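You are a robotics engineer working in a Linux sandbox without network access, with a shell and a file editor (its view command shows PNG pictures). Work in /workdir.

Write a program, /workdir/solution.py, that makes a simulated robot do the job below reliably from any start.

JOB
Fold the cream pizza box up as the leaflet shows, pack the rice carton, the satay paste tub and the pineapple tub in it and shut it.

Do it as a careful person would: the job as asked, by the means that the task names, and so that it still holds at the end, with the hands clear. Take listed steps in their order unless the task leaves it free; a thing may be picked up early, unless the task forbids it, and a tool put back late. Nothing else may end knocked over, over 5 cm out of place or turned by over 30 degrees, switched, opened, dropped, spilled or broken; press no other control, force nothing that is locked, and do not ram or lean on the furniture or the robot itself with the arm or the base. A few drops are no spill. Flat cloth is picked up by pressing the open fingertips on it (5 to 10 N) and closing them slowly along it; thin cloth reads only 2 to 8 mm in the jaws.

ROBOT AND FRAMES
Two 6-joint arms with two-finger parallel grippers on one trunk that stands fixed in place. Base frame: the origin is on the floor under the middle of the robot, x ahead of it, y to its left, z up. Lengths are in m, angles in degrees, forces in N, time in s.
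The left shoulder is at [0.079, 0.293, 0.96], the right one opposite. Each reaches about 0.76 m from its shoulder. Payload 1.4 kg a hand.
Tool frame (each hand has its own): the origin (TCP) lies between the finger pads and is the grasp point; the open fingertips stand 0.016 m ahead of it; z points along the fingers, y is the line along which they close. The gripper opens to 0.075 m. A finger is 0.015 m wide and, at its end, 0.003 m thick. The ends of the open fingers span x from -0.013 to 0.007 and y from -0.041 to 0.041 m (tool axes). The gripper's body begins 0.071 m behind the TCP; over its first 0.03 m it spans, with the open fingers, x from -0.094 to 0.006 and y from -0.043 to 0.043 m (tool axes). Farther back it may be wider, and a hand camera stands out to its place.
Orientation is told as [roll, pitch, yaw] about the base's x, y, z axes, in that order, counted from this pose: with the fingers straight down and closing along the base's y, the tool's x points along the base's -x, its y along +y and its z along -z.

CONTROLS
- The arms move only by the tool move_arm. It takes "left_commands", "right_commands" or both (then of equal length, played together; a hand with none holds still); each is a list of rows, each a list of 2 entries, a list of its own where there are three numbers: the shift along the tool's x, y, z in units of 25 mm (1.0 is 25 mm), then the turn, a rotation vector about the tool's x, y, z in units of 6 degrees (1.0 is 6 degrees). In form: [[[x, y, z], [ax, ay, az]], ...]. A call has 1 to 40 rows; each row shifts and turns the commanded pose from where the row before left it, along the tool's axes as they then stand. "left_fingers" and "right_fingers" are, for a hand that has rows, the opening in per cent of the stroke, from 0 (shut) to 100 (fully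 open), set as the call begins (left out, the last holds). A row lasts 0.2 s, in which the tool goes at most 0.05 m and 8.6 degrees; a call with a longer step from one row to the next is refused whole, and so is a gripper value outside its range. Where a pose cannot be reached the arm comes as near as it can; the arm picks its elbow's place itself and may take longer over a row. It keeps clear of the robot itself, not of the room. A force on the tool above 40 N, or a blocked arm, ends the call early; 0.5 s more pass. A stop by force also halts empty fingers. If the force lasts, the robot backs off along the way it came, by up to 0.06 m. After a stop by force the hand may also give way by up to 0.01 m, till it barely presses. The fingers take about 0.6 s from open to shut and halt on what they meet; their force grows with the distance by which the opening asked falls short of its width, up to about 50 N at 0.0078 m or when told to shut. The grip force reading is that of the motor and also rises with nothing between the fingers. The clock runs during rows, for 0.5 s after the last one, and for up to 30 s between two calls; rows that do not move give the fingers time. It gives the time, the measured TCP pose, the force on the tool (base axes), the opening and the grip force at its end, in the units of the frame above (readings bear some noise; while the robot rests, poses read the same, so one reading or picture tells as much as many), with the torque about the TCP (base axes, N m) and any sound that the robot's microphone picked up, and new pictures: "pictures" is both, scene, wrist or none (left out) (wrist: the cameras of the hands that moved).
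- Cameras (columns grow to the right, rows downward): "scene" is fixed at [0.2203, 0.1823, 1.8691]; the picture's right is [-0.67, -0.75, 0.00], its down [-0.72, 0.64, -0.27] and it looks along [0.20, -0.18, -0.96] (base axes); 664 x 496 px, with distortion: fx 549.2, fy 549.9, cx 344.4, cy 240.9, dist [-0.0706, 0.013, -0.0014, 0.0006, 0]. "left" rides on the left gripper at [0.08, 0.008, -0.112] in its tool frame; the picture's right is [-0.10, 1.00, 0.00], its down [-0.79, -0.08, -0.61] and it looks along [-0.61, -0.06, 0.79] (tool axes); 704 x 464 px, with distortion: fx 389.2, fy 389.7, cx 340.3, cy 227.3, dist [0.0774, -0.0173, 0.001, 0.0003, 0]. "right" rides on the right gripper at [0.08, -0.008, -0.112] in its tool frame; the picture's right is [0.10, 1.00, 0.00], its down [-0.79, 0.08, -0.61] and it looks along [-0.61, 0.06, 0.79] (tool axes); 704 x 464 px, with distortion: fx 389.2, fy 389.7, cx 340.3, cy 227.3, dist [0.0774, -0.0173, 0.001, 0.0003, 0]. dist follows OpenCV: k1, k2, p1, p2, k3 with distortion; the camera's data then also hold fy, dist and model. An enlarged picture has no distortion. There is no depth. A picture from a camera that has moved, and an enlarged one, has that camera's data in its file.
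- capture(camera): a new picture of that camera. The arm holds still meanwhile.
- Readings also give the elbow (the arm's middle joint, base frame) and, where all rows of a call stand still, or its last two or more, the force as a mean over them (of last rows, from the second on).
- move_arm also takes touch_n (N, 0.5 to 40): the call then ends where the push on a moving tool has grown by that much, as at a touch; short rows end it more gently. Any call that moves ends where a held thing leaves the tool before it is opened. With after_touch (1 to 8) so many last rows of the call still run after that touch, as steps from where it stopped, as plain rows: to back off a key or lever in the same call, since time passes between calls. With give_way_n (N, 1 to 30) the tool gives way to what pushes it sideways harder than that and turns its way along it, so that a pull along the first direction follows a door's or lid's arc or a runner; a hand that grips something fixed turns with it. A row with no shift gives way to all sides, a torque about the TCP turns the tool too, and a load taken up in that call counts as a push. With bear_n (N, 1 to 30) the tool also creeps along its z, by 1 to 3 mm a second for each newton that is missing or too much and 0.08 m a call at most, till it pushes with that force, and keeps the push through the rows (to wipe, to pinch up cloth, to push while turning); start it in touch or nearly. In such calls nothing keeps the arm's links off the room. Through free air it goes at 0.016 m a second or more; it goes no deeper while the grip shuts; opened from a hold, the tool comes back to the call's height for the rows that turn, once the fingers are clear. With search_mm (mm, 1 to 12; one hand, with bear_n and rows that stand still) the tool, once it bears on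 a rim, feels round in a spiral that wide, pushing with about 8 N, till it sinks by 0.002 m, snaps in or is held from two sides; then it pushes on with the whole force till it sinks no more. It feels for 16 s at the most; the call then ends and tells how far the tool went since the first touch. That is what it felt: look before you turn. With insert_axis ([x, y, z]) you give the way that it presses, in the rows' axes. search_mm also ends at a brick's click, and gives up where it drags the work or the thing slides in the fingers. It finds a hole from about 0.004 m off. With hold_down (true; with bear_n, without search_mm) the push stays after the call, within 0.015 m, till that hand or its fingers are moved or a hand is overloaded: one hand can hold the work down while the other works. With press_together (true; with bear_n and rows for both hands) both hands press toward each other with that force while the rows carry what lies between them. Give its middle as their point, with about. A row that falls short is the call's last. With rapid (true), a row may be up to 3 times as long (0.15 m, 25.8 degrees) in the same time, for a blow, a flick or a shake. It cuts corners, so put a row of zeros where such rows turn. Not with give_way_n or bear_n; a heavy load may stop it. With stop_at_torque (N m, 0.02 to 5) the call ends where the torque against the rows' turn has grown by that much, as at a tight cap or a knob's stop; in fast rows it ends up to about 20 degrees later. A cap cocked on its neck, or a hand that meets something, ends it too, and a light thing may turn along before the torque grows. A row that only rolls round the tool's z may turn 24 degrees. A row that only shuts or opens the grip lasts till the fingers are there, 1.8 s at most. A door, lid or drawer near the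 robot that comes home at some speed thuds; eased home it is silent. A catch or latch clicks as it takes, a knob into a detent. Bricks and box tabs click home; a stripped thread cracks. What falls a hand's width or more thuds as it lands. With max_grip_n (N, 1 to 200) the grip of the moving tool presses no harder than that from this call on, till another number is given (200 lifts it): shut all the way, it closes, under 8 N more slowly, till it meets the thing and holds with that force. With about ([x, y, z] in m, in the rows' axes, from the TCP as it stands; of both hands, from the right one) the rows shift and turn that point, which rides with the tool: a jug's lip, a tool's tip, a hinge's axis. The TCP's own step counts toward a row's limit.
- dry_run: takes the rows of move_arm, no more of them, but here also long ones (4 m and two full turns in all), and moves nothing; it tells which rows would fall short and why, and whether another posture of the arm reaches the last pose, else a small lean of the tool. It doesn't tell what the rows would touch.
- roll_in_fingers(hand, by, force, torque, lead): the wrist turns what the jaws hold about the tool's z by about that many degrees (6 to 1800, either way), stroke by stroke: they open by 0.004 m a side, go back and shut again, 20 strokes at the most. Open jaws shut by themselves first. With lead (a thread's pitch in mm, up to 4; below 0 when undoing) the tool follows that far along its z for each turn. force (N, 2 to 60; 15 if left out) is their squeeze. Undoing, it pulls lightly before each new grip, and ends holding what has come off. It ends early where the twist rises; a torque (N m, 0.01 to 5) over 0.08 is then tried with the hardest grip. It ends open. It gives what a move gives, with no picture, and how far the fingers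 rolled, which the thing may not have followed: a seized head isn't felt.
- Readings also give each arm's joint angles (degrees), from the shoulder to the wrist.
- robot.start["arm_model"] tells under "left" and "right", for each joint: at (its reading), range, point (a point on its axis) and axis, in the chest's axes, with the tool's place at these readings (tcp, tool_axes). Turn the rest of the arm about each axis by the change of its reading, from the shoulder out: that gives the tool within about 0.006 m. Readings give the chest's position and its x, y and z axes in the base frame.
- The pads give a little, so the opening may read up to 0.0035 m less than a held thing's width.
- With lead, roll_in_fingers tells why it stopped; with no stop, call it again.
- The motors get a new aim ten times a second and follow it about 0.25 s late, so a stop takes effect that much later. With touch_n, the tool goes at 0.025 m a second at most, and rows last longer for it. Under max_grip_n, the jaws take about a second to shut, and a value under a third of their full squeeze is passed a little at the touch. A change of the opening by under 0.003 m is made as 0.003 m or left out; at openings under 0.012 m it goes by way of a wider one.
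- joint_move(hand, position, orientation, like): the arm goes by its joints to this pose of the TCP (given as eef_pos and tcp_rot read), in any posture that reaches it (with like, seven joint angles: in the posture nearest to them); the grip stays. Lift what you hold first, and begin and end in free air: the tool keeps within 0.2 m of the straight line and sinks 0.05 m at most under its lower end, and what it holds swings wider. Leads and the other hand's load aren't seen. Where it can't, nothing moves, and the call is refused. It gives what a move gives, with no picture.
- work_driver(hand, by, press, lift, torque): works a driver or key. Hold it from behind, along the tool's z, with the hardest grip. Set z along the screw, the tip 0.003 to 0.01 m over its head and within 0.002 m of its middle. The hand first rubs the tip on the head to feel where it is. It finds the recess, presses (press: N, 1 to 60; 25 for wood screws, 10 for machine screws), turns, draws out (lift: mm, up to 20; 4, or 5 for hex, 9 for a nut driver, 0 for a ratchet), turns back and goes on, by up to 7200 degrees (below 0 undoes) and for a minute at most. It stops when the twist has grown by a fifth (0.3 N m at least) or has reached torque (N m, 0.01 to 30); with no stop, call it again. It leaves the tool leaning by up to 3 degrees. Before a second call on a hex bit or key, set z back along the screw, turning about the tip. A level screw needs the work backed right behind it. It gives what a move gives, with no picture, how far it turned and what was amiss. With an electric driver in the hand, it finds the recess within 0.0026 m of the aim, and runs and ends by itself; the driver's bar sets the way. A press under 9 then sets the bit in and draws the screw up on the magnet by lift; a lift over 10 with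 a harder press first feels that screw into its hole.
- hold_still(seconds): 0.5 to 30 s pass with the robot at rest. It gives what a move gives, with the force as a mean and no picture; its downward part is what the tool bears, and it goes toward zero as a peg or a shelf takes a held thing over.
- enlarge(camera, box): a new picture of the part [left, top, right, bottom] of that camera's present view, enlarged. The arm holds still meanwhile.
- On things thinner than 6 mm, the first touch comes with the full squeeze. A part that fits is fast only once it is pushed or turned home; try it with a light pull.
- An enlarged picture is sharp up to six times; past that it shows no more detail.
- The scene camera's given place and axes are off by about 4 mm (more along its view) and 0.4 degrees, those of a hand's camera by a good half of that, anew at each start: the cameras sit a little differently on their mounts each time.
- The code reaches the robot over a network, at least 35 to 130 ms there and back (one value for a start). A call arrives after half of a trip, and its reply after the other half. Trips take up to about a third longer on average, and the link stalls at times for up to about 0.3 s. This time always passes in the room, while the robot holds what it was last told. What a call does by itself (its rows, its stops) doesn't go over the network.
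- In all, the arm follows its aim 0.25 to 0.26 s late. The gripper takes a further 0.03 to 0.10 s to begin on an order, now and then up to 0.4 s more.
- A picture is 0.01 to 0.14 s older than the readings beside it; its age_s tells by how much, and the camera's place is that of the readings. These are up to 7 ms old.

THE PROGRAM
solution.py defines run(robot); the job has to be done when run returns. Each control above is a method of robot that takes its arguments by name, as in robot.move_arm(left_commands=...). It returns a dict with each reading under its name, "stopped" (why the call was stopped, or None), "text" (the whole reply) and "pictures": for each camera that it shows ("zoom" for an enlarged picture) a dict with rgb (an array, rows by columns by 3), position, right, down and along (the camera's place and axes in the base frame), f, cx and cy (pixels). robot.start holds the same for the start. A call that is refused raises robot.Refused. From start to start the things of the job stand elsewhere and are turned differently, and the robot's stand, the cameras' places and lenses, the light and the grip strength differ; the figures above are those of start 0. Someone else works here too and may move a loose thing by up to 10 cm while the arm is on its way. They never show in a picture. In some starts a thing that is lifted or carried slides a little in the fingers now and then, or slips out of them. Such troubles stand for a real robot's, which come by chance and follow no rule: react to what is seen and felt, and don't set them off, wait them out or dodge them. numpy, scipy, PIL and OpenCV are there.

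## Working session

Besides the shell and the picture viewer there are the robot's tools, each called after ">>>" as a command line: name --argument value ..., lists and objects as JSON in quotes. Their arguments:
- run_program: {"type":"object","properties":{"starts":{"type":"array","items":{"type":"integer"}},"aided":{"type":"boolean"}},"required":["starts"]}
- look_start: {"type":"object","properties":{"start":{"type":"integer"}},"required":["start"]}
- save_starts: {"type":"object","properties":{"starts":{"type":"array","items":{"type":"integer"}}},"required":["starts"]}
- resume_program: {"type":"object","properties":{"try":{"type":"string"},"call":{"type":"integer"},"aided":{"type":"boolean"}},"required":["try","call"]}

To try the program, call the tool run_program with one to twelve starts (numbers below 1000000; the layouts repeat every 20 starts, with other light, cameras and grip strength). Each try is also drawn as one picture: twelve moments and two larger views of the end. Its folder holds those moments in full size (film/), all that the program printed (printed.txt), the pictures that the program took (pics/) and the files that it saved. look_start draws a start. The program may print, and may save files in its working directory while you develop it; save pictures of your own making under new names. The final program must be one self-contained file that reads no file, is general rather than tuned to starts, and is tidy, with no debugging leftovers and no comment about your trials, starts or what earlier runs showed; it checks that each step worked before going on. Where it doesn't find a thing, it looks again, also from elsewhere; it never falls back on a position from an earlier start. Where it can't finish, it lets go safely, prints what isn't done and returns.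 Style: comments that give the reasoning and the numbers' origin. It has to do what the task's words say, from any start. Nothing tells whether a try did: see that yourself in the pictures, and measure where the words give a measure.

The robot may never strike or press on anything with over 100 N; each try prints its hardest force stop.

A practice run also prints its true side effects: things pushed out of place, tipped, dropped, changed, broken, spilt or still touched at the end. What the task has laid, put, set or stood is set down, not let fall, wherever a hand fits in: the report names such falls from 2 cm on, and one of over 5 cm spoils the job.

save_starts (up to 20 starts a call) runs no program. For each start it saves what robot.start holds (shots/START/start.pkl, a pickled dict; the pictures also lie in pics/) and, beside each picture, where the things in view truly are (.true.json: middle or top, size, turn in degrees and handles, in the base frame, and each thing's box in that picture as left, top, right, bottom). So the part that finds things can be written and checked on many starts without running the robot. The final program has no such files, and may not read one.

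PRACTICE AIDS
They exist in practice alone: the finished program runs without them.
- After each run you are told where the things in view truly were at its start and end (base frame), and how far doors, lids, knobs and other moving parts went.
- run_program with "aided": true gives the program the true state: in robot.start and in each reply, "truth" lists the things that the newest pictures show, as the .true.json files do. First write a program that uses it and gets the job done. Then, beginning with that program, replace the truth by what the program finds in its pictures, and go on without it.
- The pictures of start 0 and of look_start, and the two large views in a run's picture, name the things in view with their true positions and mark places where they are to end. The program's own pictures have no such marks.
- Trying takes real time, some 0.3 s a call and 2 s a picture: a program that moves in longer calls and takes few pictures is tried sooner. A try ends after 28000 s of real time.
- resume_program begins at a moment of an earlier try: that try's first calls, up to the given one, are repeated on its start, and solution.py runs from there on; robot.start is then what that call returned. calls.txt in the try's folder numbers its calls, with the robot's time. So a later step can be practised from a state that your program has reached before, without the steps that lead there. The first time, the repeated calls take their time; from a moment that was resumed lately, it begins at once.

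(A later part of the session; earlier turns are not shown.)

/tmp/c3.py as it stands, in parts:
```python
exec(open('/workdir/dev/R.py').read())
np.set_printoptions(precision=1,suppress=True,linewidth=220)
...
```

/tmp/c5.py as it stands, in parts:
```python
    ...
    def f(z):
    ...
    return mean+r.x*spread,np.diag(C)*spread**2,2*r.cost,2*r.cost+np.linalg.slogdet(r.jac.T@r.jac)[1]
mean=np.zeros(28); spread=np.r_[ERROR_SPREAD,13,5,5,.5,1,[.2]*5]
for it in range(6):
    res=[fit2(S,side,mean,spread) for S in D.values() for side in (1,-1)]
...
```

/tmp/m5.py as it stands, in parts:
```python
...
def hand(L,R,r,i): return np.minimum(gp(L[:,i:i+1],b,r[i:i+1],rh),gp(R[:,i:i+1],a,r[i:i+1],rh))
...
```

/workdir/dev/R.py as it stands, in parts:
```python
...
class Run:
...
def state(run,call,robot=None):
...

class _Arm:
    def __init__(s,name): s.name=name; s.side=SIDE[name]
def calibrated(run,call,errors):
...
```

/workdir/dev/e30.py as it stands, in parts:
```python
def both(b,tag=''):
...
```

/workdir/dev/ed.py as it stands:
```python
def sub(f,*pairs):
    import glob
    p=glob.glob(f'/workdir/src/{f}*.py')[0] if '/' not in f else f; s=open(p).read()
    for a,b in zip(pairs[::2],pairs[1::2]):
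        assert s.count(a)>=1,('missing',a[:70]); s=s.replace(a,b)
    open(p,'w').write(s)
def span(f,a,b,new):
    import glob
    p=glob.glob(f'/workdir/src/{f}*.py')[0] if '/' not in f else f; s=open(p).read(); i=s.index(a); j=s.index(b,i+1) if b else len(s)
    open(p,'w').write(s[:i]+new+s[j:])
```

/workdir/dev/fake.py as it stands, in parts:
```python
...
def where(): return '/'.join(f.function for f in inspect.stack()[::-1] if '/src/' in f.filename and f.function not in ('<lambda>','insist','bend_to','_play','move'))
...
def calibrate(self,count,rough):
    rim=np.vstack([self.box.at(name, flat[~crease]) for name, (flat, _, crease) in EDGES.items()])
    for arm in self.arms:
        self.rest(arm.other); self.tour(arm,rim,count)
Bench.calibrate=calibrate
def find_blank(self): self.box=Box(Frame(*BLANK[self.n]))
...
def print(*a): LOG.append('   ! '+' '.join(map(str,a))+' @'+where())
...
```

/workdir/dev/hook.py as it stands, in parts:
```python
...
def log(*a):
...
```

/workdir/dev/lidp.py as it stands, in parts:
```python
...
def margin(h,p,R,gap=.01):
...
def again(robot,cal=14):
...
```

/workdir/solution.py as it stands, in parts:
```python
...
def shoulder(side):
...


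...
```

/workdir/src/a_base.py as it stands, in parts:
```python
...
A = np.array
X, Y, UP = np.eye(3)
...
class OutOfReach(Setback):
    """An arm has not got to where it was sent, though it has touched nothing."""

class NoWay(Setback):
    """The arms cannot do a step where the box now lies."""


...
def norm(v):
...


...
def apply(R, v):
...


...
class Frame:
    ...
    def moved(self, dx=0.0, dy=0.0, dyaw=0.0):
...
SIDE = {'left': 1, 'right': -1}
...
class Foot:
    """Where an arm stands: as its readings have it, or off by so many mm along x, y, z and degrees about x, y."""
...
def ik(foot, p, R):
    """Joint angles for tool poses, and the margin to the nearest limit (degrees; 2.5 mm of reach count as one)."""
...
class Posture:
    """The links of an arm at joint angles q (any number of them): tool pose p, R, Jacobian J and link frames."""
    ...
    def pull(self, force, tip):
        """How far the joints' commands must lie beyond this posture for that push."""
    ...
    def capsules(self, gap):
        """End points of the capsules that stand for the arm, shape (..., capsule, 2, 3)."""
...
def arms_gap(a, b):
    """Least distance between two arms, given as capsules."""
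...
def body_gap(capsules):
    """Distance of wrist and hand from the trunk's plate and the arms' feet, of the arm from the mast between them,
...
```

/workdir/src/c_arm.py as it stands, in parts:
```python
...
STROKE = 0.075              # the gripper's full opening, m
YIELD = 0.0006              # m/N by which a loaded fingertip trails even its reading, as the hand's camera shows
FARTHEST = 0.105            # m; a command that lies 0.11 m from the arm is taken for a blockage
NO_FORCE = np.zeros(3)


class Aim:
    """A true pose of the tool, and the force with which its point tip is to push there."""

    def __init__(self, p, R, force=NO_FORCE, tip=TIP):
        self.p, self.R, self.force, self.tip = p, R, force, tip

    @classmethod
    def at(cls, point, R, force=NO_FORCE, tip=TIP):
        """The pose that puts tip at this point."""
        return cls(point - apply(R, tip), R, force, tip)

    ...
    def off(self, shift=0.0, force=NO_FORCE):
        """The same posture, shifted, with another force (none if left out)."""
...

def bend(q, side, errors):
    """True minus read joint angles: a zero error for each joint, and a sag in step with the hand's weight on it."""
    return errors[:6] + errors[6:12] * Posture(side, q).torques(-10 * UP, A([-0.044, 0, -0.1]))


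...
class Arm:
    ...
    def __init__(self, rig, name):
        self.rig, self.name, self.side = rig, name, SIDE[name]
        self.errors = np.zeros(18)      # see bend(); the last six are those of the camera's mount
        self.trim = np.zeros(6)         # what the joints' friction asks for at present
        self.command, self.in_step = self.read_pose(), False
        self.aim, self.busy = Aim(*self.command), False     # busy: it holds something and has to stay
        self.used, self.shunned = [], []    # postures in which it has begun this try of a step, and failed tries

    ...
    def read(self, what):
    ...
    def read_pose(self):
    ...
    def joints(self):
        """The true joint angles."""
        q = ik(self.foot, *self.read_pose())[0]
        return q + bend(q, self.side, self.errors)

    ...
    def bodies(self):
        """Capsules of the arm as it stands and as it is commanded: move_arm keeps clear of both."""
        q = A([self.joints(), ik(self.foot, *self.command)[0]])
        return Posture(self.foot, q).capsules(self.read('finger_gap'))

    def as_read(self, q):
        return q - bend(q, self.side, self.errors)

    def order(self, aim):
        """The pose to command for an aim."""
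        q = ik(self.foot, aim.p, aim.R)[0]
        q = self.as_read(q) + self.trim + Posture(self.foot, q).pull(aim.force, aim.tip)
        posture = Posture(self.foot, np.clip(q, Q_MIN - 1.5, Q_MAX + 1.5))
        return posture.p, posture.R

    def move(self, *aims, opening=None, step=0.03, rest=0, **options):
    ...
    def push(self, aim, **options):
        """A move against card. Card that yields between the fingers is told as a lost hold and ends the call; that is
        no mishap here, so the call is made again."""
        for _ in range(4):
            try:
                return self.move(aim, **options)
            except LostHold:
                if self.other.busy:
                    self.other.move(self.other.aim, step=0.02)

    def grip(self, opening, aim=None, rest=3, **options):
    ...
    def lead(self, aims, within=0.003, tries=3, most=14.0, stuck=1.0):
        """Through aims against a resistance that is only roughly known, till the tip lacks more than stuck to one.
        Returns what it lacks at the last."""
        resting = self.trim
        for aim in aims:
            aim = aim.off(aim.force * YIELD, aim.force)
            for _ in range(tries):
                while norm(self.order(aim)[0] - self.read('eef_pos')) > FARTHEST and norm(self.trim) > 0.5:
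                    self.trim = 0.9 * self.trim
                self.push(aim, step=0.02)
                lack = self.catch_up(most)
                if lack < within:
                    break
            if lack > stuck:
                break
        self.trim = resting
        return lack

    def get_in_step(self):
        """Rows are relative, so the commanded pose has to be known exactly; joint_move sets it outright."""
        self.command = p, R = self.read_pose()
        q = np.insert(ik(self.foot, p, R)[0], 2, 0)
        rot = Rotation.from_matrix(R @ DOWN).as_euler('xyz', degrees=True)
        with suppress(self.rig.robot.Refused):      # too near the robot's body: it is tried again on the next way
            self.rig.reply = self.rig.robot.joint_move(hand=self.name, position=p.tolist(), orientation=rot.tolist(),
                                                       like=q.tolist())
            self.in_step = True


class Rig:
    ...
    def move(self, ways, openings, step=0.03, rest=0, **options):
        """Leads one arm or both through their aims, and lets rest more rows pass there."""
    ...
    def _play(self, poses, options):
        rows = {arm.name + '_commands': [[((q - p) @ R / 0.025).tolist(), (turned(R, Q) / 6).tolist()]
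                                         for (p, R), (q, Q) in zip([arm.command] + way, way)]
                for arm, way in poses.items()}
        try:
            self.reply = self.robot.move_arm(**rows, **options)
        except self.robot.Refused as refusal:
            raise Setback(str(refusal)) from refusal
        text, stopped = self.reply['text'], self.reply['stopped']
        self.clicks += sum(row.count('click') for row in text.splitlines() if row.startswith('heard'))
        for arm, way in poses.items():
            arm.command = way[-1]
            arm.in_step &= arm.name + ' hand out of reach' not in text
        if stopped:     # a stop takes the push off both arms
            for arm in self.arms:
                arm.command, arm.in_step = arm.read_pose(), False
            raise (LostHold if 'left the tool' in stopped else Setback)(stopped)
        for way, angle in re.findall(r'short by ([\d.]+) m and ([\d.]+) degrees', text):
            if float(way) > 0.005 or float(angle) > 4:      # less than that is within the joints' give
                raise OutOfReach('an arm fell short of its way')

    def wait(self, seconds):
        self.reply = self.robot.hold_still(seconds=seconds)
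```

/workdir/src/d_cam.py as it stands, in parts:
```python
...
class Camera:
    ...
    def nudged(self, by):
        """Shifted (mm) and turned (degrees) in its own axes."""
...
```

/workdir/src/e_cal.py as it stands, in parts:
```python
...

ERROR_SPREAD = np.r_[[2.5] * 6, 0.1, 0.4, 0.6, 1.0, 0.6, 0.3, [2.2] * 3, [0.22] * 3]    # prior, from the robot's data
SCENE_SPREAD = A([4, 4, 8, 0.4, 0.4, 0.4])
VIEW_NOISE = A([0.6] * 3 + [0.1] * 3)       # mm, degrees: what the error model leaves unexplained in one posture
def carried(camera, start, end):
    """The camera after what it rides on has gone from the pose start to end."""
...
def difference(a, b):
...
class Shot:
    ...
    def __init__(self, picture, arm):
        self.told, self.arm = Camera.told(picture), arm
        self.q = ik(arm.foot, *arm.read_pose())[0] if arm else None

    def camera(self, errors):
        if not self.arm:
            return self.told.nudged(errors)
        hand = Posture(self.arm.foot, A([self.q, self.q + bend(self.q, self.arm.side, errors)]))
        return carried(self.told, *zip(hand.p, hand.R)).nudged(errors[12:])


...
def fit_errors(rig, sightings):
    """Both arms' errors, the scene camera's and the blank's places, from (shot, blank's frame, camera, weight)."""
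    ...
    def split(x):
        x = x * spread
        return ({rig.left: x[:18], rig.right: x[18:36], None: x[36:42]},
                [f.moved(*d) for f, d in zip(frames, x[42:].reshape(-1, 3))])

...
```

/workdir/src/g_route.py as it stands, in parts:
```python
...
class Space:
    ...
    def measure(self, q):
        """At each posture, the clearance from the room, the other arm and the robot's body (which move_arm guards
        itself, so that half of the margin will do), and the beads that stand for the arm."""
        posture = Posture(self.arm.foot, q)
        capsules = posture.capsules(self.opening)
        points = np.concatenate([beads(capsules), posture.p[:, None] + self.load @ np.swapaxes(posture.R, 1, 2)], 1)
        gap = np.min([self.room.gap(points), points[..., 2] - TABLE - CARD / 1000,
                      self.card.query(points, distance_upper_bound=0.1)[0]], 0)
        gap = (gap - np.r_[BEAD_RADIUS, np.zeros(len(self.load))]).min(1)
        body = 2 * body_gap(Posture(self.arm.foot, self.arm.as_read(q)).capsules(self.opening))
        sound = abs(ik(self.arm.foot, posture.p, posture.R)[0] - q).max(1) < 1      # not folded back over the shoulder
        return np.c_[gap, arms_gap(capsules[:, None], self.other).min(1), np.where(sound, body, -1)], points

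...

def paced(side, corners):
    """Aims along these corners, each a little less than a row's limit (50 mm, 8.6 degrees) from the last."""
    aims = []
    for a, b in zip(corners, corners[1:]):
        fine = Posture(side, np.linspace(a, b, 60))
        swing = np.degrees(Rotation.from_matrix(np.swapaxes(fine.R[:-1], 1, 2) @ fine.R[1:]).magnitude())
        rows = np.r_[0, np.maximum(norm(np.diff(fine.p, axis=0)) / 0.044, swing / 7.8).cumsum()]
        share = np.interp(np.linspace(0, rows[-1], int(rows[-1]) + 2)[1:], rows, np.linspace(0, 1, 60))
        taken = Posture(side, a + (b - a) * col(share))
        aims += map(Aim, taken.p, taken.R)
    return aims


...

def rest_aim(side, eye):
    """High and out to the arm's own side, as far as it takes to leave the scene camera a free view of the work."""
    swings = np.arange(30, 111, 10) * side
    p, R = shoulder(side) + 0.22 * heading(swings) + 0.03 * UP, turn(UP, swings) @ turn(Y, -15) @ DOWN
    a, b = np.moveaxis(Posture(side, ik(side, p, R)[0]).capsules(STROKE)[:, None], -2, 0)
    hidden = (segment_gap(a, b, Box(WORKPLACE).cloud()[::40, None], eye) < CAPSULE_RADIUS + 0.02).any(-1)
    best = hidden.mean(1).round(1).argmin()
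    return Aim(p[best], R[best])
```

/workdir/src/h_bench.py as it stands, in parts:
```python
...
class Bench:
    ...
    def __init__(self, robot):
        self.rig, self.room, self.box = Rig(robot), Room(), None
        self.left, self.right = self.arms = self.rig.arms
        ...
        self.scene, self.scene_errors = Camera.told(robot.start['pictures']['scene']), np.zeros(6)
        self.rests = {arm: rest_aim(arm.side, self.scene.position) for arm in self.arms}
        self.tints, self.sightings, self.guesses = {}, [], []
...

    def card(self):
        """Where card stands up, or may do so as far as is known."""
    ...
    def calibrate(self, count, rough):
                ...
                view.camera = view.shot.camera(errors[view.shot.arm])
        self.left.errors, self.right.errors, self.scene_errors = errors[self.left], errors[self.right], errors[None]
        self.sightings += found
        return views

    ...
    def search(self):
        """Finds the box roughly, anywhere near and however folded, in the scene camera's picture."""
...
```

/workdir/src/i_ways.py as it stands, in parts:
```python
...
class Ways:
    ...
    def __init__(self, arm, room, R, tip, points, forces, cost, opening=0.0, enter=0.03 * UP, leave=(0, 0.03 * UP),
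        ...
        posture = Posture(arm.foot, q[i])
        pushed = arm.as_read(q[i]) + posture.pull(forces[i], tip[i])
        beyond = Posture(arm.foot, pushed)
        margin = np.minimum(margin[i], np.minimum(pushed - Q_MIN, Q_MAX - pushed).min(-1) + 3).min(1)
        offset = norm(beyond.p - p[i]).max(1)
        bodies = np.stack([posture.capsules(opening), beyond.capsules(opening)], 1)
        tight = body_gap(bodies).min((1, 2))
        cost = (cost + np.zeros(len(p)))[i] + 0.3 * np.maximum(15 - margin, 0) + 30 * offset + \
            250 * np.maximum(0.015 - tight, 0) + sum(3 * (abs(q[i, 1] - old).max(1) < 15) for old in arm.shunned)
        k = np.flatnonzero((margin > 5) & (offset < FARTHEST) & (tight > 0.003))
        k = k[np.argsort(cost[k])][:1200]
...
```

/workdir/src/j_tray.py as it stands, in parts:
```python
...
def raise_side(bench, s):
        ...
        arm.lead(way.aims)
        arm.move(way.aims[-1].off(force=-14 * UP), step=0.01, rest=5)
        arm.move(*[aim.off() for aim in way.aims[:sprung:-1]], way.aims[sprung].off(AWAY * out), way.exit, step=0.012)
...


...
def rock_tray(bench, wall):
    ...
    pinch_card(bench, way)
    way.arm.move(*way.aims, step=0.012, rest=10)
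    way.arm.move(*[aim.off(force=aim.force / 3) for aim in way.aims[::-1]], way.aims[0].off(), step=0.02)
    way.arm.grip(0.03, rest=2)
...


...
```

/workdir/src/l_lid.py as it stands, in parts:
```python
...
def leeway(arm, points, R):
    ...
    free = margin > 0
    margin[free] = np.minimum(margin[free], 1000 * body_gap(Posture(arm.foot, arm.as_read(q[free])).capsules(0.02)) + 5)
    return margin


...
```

```bash
cd /workdir && sed -i 's/13,5,5,.5,1,\[.2\]\*5\]/13,5,5,.5,1,[1e-4]*5]/; s/range(6):/range(5):/' /tmp/c5.py && sed -i "s#exec(open('/workdir/dev/R.py').read())#import glob,pickle\nexec(''.join(open(f).read() for f in sorted(glob.glob('/workdir/bak/src_097/[a-y]_*.py'))))#" /tmp/c3.py && python3 /tmp/c5.py; python3 - <<'E'
exec(open('/workdir/dev/ed.py').read())
sub('a_','''class NoWay(Setback):''','''class Blocked(Setback):
    """A call has ended with an arm so far from its command that the robot has taken the push off."""


class NoWay(Setback):''')
span('c_','YIELD =','NO_FORCE','''YIELD = 0.0006              # m/N by which a loaded fingertip trails even its reading, as the hand's camera shows
''')
sub('c_','''NO_FORCE = np.zeros(3)
''','''NO_FORCE = np.zeros(3)

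# An arm's errors: of each joint's zero (degrees) and its sag (degrees per N m), see bend(); of the camera's mount (mm,
# degrees); of its foot, see Foot. Their means and spreads are those of many calibrations.
ERROR_MEAN = np.r_[[0] * 6, 0, 0.16, 0.07, 0.4, 0.58, 0, [0] * 6, 0, 0, 0, 0, -0.9]
ERROR_SPREAD = np.r_[0.5, 0.35, 0.4, 2.8, 1.6, 2.8, 0.01, 0.05, 0.1, 0.15, 0.2, 0.01, 1.6, 1.6, 2.5, 0.2, 0.15, 0.15,
                     13, 3.5, 2, 0.3, 0.35]


def slack(force):
    """How far (m) a command may lie from an arm that pushes with this force before it counts as blocked."""
    return 0.055 + 0.004 * norm(force)
''',
'def bend(q, side, errors):','def bend(q, foot, errors):','errors[6:12] * Posture(side, q)','errors[6:12] * Posture(foot, q)',
'''        self.errors = np.zeros(18)      # see bend(); the last six are those of the camera's mount
''','''        self.told = Foot(self.side)
        self.errors, self.foot = ERROR_MEAN, Foot(self.side, ERROR_MEAN[18:])
''',
'''        q = ik(self.foot, *self.read_pose())[0]
        return q + bend(q, self.side, self.errors)''','''        q = ik(self.told, *self.read_pose())[0]
        return q + bend(q, self.told, self.errors)''',
'''        """Capsules of the arm as it stands and as it is commanded: move_arm keeps clear of both."""
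        q = A([self.joints(), ik(self.foot, *self.command)[0]])
        return Posture(self.foot, q).capsules(self.read('finger_gap'))

    def as_read(self, q):
        return q - bend(q, self.side, self.errors)
''','''        """Capsules of the arm as it truly stands, and as it is commanded, which is what move_arm keeps clear of."""
        postures = Posture(self.foot, self.joints()), Posture(self.told, ik(self.told, *self.command)[0])
        return A([posture.capsules(self.read('finger_gap')) for posture in postures])

    def as_read(self, q):
        return q - bend(q, self.told, self.errors)
''',
'posture = Posture(self.foot, np.clip(q,','posture = Posture(self.told, np.clip(q,',
'q = np.insert(ik(self.foot, p, R)[0], 2, 0)','q = np.insert(ik(self.told, p, R)[0], 2, 0)',
'''        """A move against card. Card that yields between the fingers is told as a lost hold and ends the call; that is
        no mishap here, so the call is made again."""
        for _ in range(4):
            try:
                return self.move(aim, **options)
            except LostHold:
                if self.other.busy:
                    self.other.move(self.other.aim, step=0.02)
''','''        """A move against card. Card that yields between the fingers is told as a lost hold, and card that resists a
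        soft posture as a blockage. Neither is a mishap here, but both take the push off the other hand."""
        for _ in range(4):
            try:
                return self.move(aim, **options)
            except (LostHold, Blocked) as stop:
                if self.other.busy:
                    self.other.move(self.other.aim, step=0.02)
                if isinstance(stop, Blocked):       # told only when the rows are through
                    self.trim = self.trim / 2
                    return None
''',
"> FARTHEST and","> slack(most) - 0.01 and")
span('c_',"        for arm, way in poses.items():\n            arm.command = way[-1]","    def wait(","""        short = re.search(r'\\(row (\\d+):.*short by ([\\d.]+) m and ([\\d.]+) degrees', text)
        for arm, way in poses.items():      # a row that falls short is the call's last
            arm.command = way[int(short[1]) - 1 if short else -1]
            arm.in_step &= not short
        if stopped:     # a stop takes the push off both arms
            for arm in self.arms:
                arm.command, arm.in_step = arm.read_pose(), False
            raise (LostHold if 'left the tool' in stopped else Blocked if 'blocked' in stopped else Setback)(stopped)
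        if short and (int(short[1]) < len(way) or float(short[2]) > 0.008 or float(short[3]) > 4):
            raise OutOfReach('an arm fell short of its way')

""")
span('e_','ERROR_SPREAD =','SCENE_SPREAD','')
sub('e_','self.q = ik(arm.foot,','self.q = ik(arm.told,',
'''        hand = Posture(self.arm.foot, A([self.q, self.q + bend(self.q, self.arm.side, errors)]))
        return carried(self.told, *zip(hand.p, hand.R)).nudged(errors[12:])''','''        read = Posture(self.arm.told, self.q)
        true = Posture(Foot(self.arm.side, errors[18:]), self.q + bend(self.q, self.arm.told, errors))
        return carried(self.told, (read.p, read.R), (true.p, true.R)).nudged(errors[12:18])''',
'''        x = x * spread
        return ({rig.left: x[:18], rig.right: x[18:36], None: x[36:42]},
                [f.moved(*d) for f, d in zip(frames, x[42:].reshape(-1, 3))])''','''        left, right, scene, moves = np.split(x * spread, np.cumsum([len(ERROR_SPREAD)] * 2 + [len(SCENE_SPREAD)]))
        return ({rig.left: ERROR_MEAN + left, rig.right: ERROR_MEAN + right, None: scene},
                [f.moved(*d) for f, d in zip(frames, moves.reshape(-1, 3))])''')
sub('h_','''        self.left.errors, self.right.errors, self.scene_errors = errors[self.left], errors[self.right], errors[None]
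        self.sightings += found''','''        for arm in self.arms:
            arm.errors, arm.foot = errors[arm], Foot(arm.side, errors[arm][18:])
        self.scene_errors, self.sightings = errors[None], self.sightings + found''','rest_aim(arm.side,','rest_aim(arm.told,')
sub('g_','''        body = 2 * body_gap(Posture(self.arm.foot, self.arm.as_read(q)).capsules(self.opening))
''','''        told = Posture(self.arm.told, self.arm.as_read(q)).capsules(self.opening)
        other = arms_gap(np.stack([capsules, told], 1), self.other).min(1)
''','arms_gap(capsules[:, None], self.other).min(1), np.where(sound, body, -1)]','other, np.where(sound, 2 * body_gap(told), -1)]',
'def paced(side, corners)','def paced(foot, corners)','Posture(side, np.lin','Posture(foot, np.lin','taken = Posture(side,','taken = Posture(foot,',
'def rest_aim(side, eye)','def rest_aim(foot, eye)','np.arange(30, 111, 10) * side','np.arange(30, 111, 10) * foot.side','shoulder(side) + 0.22','foot.shoulder + 0.22','Posture(side, ik(side, p, R)[0])','Posture(foot, ik(foot, p, R)[0])')
sub('i_','''        pushed = arm.as_read(q[i]) + posture.pull(forces[i], tip[i])
        beyond = Posture(arm.foot, pushed)
''','''        pull = posture.pull(forces[i], tip[i])
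        pushed = arm.as_read(q[i]) + pull
''','''        offset = norm(beyond.p - p[i]).max(1)
        bodies = np.stack([posture.capsules(opening), beyond.capsules(opening)], 1)
''','''        offset = norm(apply(posture.J[..., :3, :], np.radians(pull)))
        unused = (slack(forces[i]) - offset).min(1)     # friction may ask for another 20 to 30 mm
        bodies = np.stack([posture.capsules(opening), Posture(arm.told, pushed).capsules(opening)], 1)
''','''np.maximum(15 - margin, 0) + 30 * offset + \\
            250 * np.maximum(0.015 - tight, 0) + sum(3 * (abs(q[i, 1] - old).max(1) < 15) for old in arm.shunned)''','''np.maximum(15 - margin, 0) + 30 * offset.max(1) + \\
            100 * np.maximum(0.03 - unused, 0) + 250 * np.maximum(0.015 - tight, 0) + \\
            sum(3 * (abs(q[i, 1] - old).max(1) < 15) for old in arm.shunned)''','(offset < FARTHEST)','(unused > 0)')
sub('l_','''    margin[free] = np.minimum(margin[free], 1000 * body_gap(Posture(arm.foot, arm.as_read(q[free])).capsules(0.02)) + 5)''','''    capsules = Posture(arm.told, arm.as_read(q[free])).capsules(0.02)
    margin[free] = np.minimum(margin[free], 1000 * body_gap(capsules) + 5)''')
sub('j_','arm.move(way.aims[-1].off(force=-14 * UP), step=0.01, rest=5)','arm.push(way.aims[-1].off(force=-14 * UP), step=0.01, rest=5)',
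'''    way.arm.move(*way.aims, step=0.012, rest=10)
''','''    with suppress(Blocked):     # told only when the rows are through
        way.arm.move(*way.aims, step=0.012, rest=10)
''')
E
cat dev/fake.py | head -60; cat dev/V.py | head -20; cat dev/lay.py | head -30
```

```text
[ 42.59 134.11]
[ 45.65 116.46]
[ 47.45 113.09]
[ 48.49 111.59]
[ 49.18 110.76]
zero [ 0.03  0.06  0.15  0.63 -0.02  0.46] [0.4  0.25 0.32 2.68 1.35 2.74]
sag [ 0.    0.15  0.05  0.48  0.7  -0.  ] [0.1  0.04 0.07 0.14 0.15 0.3 ]
cam [-0.63  0.07  0.39 -0.05 -0.01  0.01] [1.37 1.41 2.52 0.19 0.12 0.13]
base [ 3.41  0.7  -0.79  0.03 -0.95] [11.59  3.03  1.58  0.25  0.27]
lash [ 0.  0.  0.  0. -0.] [0. 0. 0. 0. 0.]
# offline harness: perfect kinematics, looks return the expected angles
exec(open('/workdir/dev/V.py').read()); exec(open('/workdir/dev/lay.py').read())
import inspect,traceback
class Fake:
    class Refused(Exception): pass
    def __init__(s,n):
        s.start=pickle.load(open(f'/workdir/shots/{n}/start.pkl','rb')); s.r=dict(s.start); s.t=0; s.calls=0; s.pics=0; s.worst=1; s.notes=[]
        s.pose={h:(A(s.r[h+'_eef_pos']),Rotation.from_euler('xyz',s.r[h+'_tcp_rot'],degrees=True).as_matrix()@DOWN) for h in SIDE}
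    def rep(s,dt):
        s.t+=dt+.1; s.calls+=1; s.r=dict(s.r,t=s.t,text='',stopped=None)
        for h,(p,R) in s.pose.items():
            s.r[h+'_eef_pos']=p; s.r[h+'_tcp_rot']=Rotation.from_matrix(R@DOWN).as_euler('xyz',degrees=True)
        return s.r
    def move_arm(s,**k):
        n=0; P={}
        for h in SIDE:
            rows=k.get(h+'_commands'); P[h]=[s.pose[h]]
            if rows:
                n=len(rows); assert 0<n<=40
                for a,b in rows:
                    assert norm(A(a))*.025<=.05 and norm(A(b))*6<=8.6,(a,b)
                    p,R=s.pose[h]; s.pose[h]=(p+R@A(a)*.025,R@turn(A(b)*6)); P[h].append(s.pose[h])
                if h+'_fingers' in k: s.r[h+'_finger_gap']=k[h+'_fingers']*STROKE/100
        C={}
        for h in SIDE:
            q,m=ik(SIDE[h],A([p for p,R in P[h]]),A([R for p,R in P[h]])); C[h]=Posture(SIDE[h],q).capsules(s.r[h+'_finger_gap'])
            if m.min()<-1.8: s.notes.append(f'{where()} {h} margin {m.min():.1f}')
            if body_gap(C[h]).min()<-.002: s.notes.append(f'{where()} {h} trunk {body_gap(C[h]).min():.3f}')
        g=arms_gap(C['left'],C['right']).min()
        if g<0: s.notes.append(f'{where()} arms {g:.3f}')
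        return s.rep(.2*n+.5)
    def joint_move(s,hand,position,orientation,like): return s.rep(1)
    def hold_still(s,seconds): return s.rep(seconds)
def where(): return '/'.join(f.function for f in inspect.stack()[::-1] if '/src/' in f.filename and f.function not in ('<lambda>','insist','bend_to','_play','move'))
class Dummy: pass
def take(self,arm=None,of=None):
    v=Dummy(); self.rig.robot.pics+=1; self.rig.robot.t+=.1
    v.camera=carried(self.mounts[arm],(np.zeros(3),np.eye(3)),arm.read_pose()) if arm else self.scene
    return v
Bench.take=take
def calibrate(self,count,rough):
    rim=np.vstack([self.box.at(name, flat[~crease]) for name, (flat, _, crease) in EDGES.items()])
    for arm in self.arms:
        self.rest(arm.other); self.tour(arm,rim,count)
Bench.calibrate=calibrate
def find_blank(self): self.box=Box(Frame(*BLANK[self.n]))
Bench.find_blank=find_blank
def set_room(room,n):
    e,a,b=LAY[n]; a,b=A(a),A(b); d=a-b; T=truth0(n)
    room.edge=Frame(e,0,0); room.leaflet=Frame(*(a+b)/2,np.degrees(np.arctan2(-d[0],d[1]))); room.board=Frame(*BOARD[n])
    for it,y in zip(room.items,(1,-1,0)):
        t=T.get(it.name)
        if t: it.frame=Frame(*t['centre'][:2],t['yaw'])
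        else: it.frame=None
    known=[(it,y) for it,y in zip(room.items,(1,-1,0)) if it.frame and y]
    sg=np.sign(room.board.local(known[0][0].frame.origin)[1])*known[0][1] if known else 1
    for it,y in zip(room.items,(1,-1,0)):
        if not it.frame: it.frame=Frame(*room.board.at(0,86*y*sg,0)[:2],BOARD[n][2])
def find_room(self,views): set_room(self.room,self.n)
Bench.find_room=find_room
import pickle,glob,time,sys,os,json
os.environ['OMP_NUM_THREADS']='1'
for _f in sorted(glob.glob('/workdir/src/[a-y]_*.py')): exec(compile(open(_f).read(),_f,'exec'))
np.set_printoptions(precision=3,suppress=True,linewidth=220)
def mont(ims,cols,w,name='/workdir/v/g.png'):
    ims=[cv2.resize(i,(w,int(w*ims[0].shape[0]/ims[0].shape[1])),interpolation=cv2.INTER_AREA) for i in ims]
    while len(ims)%cols: ims.append(ims[0]*0)
    cv2.imwrite(name,np.vstack([np.hstack(ims[k:k+cols]) for k in range(0,len(ims),cols)])[...,::-1])
LAY={0:(.303,(.697,.247),(.762,-.175)),1:(.17,(.615,.24),(.675,-.175)),2:(.16,(.53,.21),(.575,-.206)),3:(.244,(.628,.378),(.612,-.05)),4:(.19,(.59,.28),(.531,-.131)),5:(.297,(.69,.181),(.8,-.22)),6:(.19,(.51,.26),(.516,-.175)),7:(.26,(.737,.372),(.628,-.037)),8:(.256,(.666,.287),(.644,-.137)),9:(.2,(.56,.35),(.497,-.066)),10:(.17,(.553,.325),(.544,-.097)),11:(.215,(.725,.172),(.628,-.237)),12:(.247,(.728,.194),(.678,-.228)),13:(.303,(.731,.21),(.74,-.21)),14:(.2,(.625,.21),(.61,-.206)),15:(.315,(.8,.144),(.697,-.262)),16:(.16,(.572,.397),(.556,-.034)),17:(.25,(.753,.153),(.637,-.253)),18:(.284,(.744,.319),(.697,-.106)),19:(.17,(.65,.153),(.55,-.253))}
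def truth0(s):
    T={}
    for c in ('scene','left','right'):
        t=json.load(open(f'/workdir/shots/{s}/pics/000_{c}.true.json')); t=t['things'] if isinstance(t,dict) else t
        for x in t: T[x['name']]=x
    return T
BOARD={0:(.489,-.174,-34),1:(.375,-.138,-127),2:(.364,-.222,89),3:(.455,-.117,86),4:(.323,-.188,-75),5:(.488,-.268,-66),6:(.344,-.106,139),7:(.428,-.134,-138),8:(.421,-.142,156),9:(.296,-.184,132),10:(.404,-.243,-145),11:(.379,-.275,95),12:(.52,-.186,157),13:(.476,-.233,-151),14:(.454,-.256,-99),15:(.487,-.256,-117),16:(.305,-.115,20),17:(.482,-.232,-133),18:(.576,-.072,-14),19:(.293,-.165,79)}
BLANK={0:(.525,.201,5),1:(.347,.187,35),2:(.286,.045,-3),3:(.443,.187,-1),4:(.346,.159,-24),5:(.455,.017,31),6:(.266,.206,28),7:(.481,.209,27),8:(.403,.192,30),9:(.286,.176,-17),10:(.329,.076,18),11:(.484,.032,5),12:(.405,.131,32),13:(.555,.2,17),14:(.385,.036,-4),15:(.535,.075,31),16:(.326,.243,6),17:(.419,.192,-14),18:(.477,.255,19),19:(.381,.211,-9)}
```

```bash
cd /workdir && python3 - <<'E'
exec(open('/workdir/dev/ed.py').read())
sub('c_','0, 0.16, 0.07, 0.4, 0.58, 0,','0, 0.15, 0.05, 0.48, 0.7, 0,')
sub('/workdir/dev/fake.py','ik(SIDE[h],','ik(Foot(SIDE[h]),','Posture(SIDE[h],','Posture(Foot(SIDE[h]),')
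sub('/workdir/dev/R.py','s.side=SIDE[name]','s.side=SIDE[name]; s.told=Foot(s.side)')
E
cat > /tmp/c1.py <<'E'
exec(open('/workdir/dev/R.py').read())
np.set_printoptions(precision=1,suppress=True,linewidth=220)
for nm in sys.argv[1:]:
    r=Run(nm); calls=[x['call'] for x in r.recs if x['kind']=='state']; cal=[x for x in r.recs if x['kind']=='cal']
    b=state(r,[c for c in calls if c>=cal[-1]['call']][0])
    for a in b.arms: a.told=Foot(a.side)
    t0=time.time(); errors,frames=fit_errors(b.rig,b.sightings); old=list({id(s[1]):s[1] for s in b.sightings}.values())
    true=[[float(x) for x in m.split()] for m in re.findall(r'calibrated.*true \[([^\]]*)\]',open(r.dir+'/log.txt').read())]
    w=[]
    for shot,frame,camera,weight in b.sightings:
        truly=frames[old.index(frame)]; seen=carried(camera,(frame.origin,frame.R),(truly.origin,truly.R)); d=difference(seen,shot.camera(errors[shot.arm])); w.append(norm(weight@d))
    print(nm,*[(f.place-t)[:3]*[1000,1000,1] for f,t in zip(frames,true)],errors[None],'res',np.percentile(w,[50,100]),round(time.time()-t0,1))
E
python3 /tmp/c1.py 094_start{0,1,4,7,10,12,14}; sed -n 60,100p dev/fake.py
```

```text
094_start0 [-2.   3.1  0.4] [-2.5  3.7  0.3] [-3.4  4.  -5.6 -0.2  0.  -0.2] res [1.3 3. ] 8.2
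094_start1 [5.1 1.1 0.3] [5.9 1.8 0.4] [ 2.5  1.9  0.  -0.2 -0.1 -0. ] res [1.3 3. ] 8.4
094_start4 [-0.6  0.9 -0. ] [-0.7  0.3 -0.5] [ 0.5  2.9 -3.1 -0.4 -0.1 -0.3] res [1.2 2.1] 7.0
094_start7 [-3.2 -1.4 -0.1] [-3.6 -1.5 -0.3] [ 0.4  4.7  4.8  0.   0.2 -0.3] res [1.4 3.1] 8.3
094_start10 [-5.1  0.6  0.4] [-4.9  1.  -0.2] [-4.   4.8 -0.3  0.3 -0.1 -0.1] res [1.5 2.8] 8.2
094_start12 [-5.5 -5.2 -0.5] [-4.2 -5.8  0.1] [1.5 2.1 2.5 0.2 0.  0.1] res [1.4 3.8] 8.2
094_start14 [-3.2 -0.5  0.2] [-3.  -0.2  0.1] [ 2.8  1.2 -3.1 -0.   0.1 -0.1] res [1.4 2.6] 6.9
Bench.find_room=find_room
Bench.spot=lambda self,item,*a: True
agreement=lambda *a: 1
def track(self,views,box,doubts):
    for s in '+-':
        if any('wing'+s in d for d in doubts):
            fr=[f for f in inspect.stack() if f.function=='fold_wing'][0].frame.f_locals; box=box.bent({'wing'+s:88 if abs(fr['way'].aims[-1].R[:,2]@box.placed('lid')[0][:,0])>.3 else 57}); LOG.append(f'   wing{s} -> {box["wing"+s]} cost {fr["way"].cost:.1f} grip {self.grip}')
    return box
Bench.track=track
Bench.confirm=lambda self,*a,**k: None
_grip=Arm.grip
def grip(self,opening,*a,**k):
    g=_grip(self,opening,*a,**k); f=inspect.stack()[1]
    if opening==0:
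        g={'take_tray':.01,'pinch_card':.002,'pack':.05,'seat_inner_wall':.009}.get(f.function,g); self.rig.robot.r[self.name+'_finger_gap']=g
        if f.function=='seat_inner_wall': self.rig.clicks+=2
    return g
Arm.grip=grip
Arm.settle=lambda self,*a,**k: self.move(self.aim)
def lead(self,aims,*a,**k):
    for aim in aims: self.move(aim,step=.02); self.rig.robot.t+=.8
    return 0
Arm.lead=lead
_read=Arm.read
Arm.read=lambda self,what: np.zeros(3) if what=='ft_force' else _read(self,what)
VERB=int(os.environ.get('VERB',0))
def timed(name):
    f=globals()[name]
    def g(bench,*a,**k):
        t=time.process_time(); t0=bench.rig.robot.t
        try: return f(bench,*a,**k)
        finally:
            if VERB or name in ('slide','carry','fetch'): LOG.append(f'{name} {(bench.box.frame.place*[1000,1000,1,1]).round().astype(int).tolist()}')
    globals()[name]=g
for nm in 'slide tip_blank raise_side fold_ear rock_tray curl_front lock_front take_tray raise_lid fold_wing fold_flap carry fetch pack shut'.split(): timed(nm)
_print=print
def print(*a): LOG.append('   ! '+' '.join(map(str,a))+' @'+where())
def trial(n,first=0):
    global LOG,B; LOG=[]; r=Fake(n); B=b=Bench(r); b.n=n; t=time.process_time(); res='ok'
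    try:
        for st in STAGES:
```

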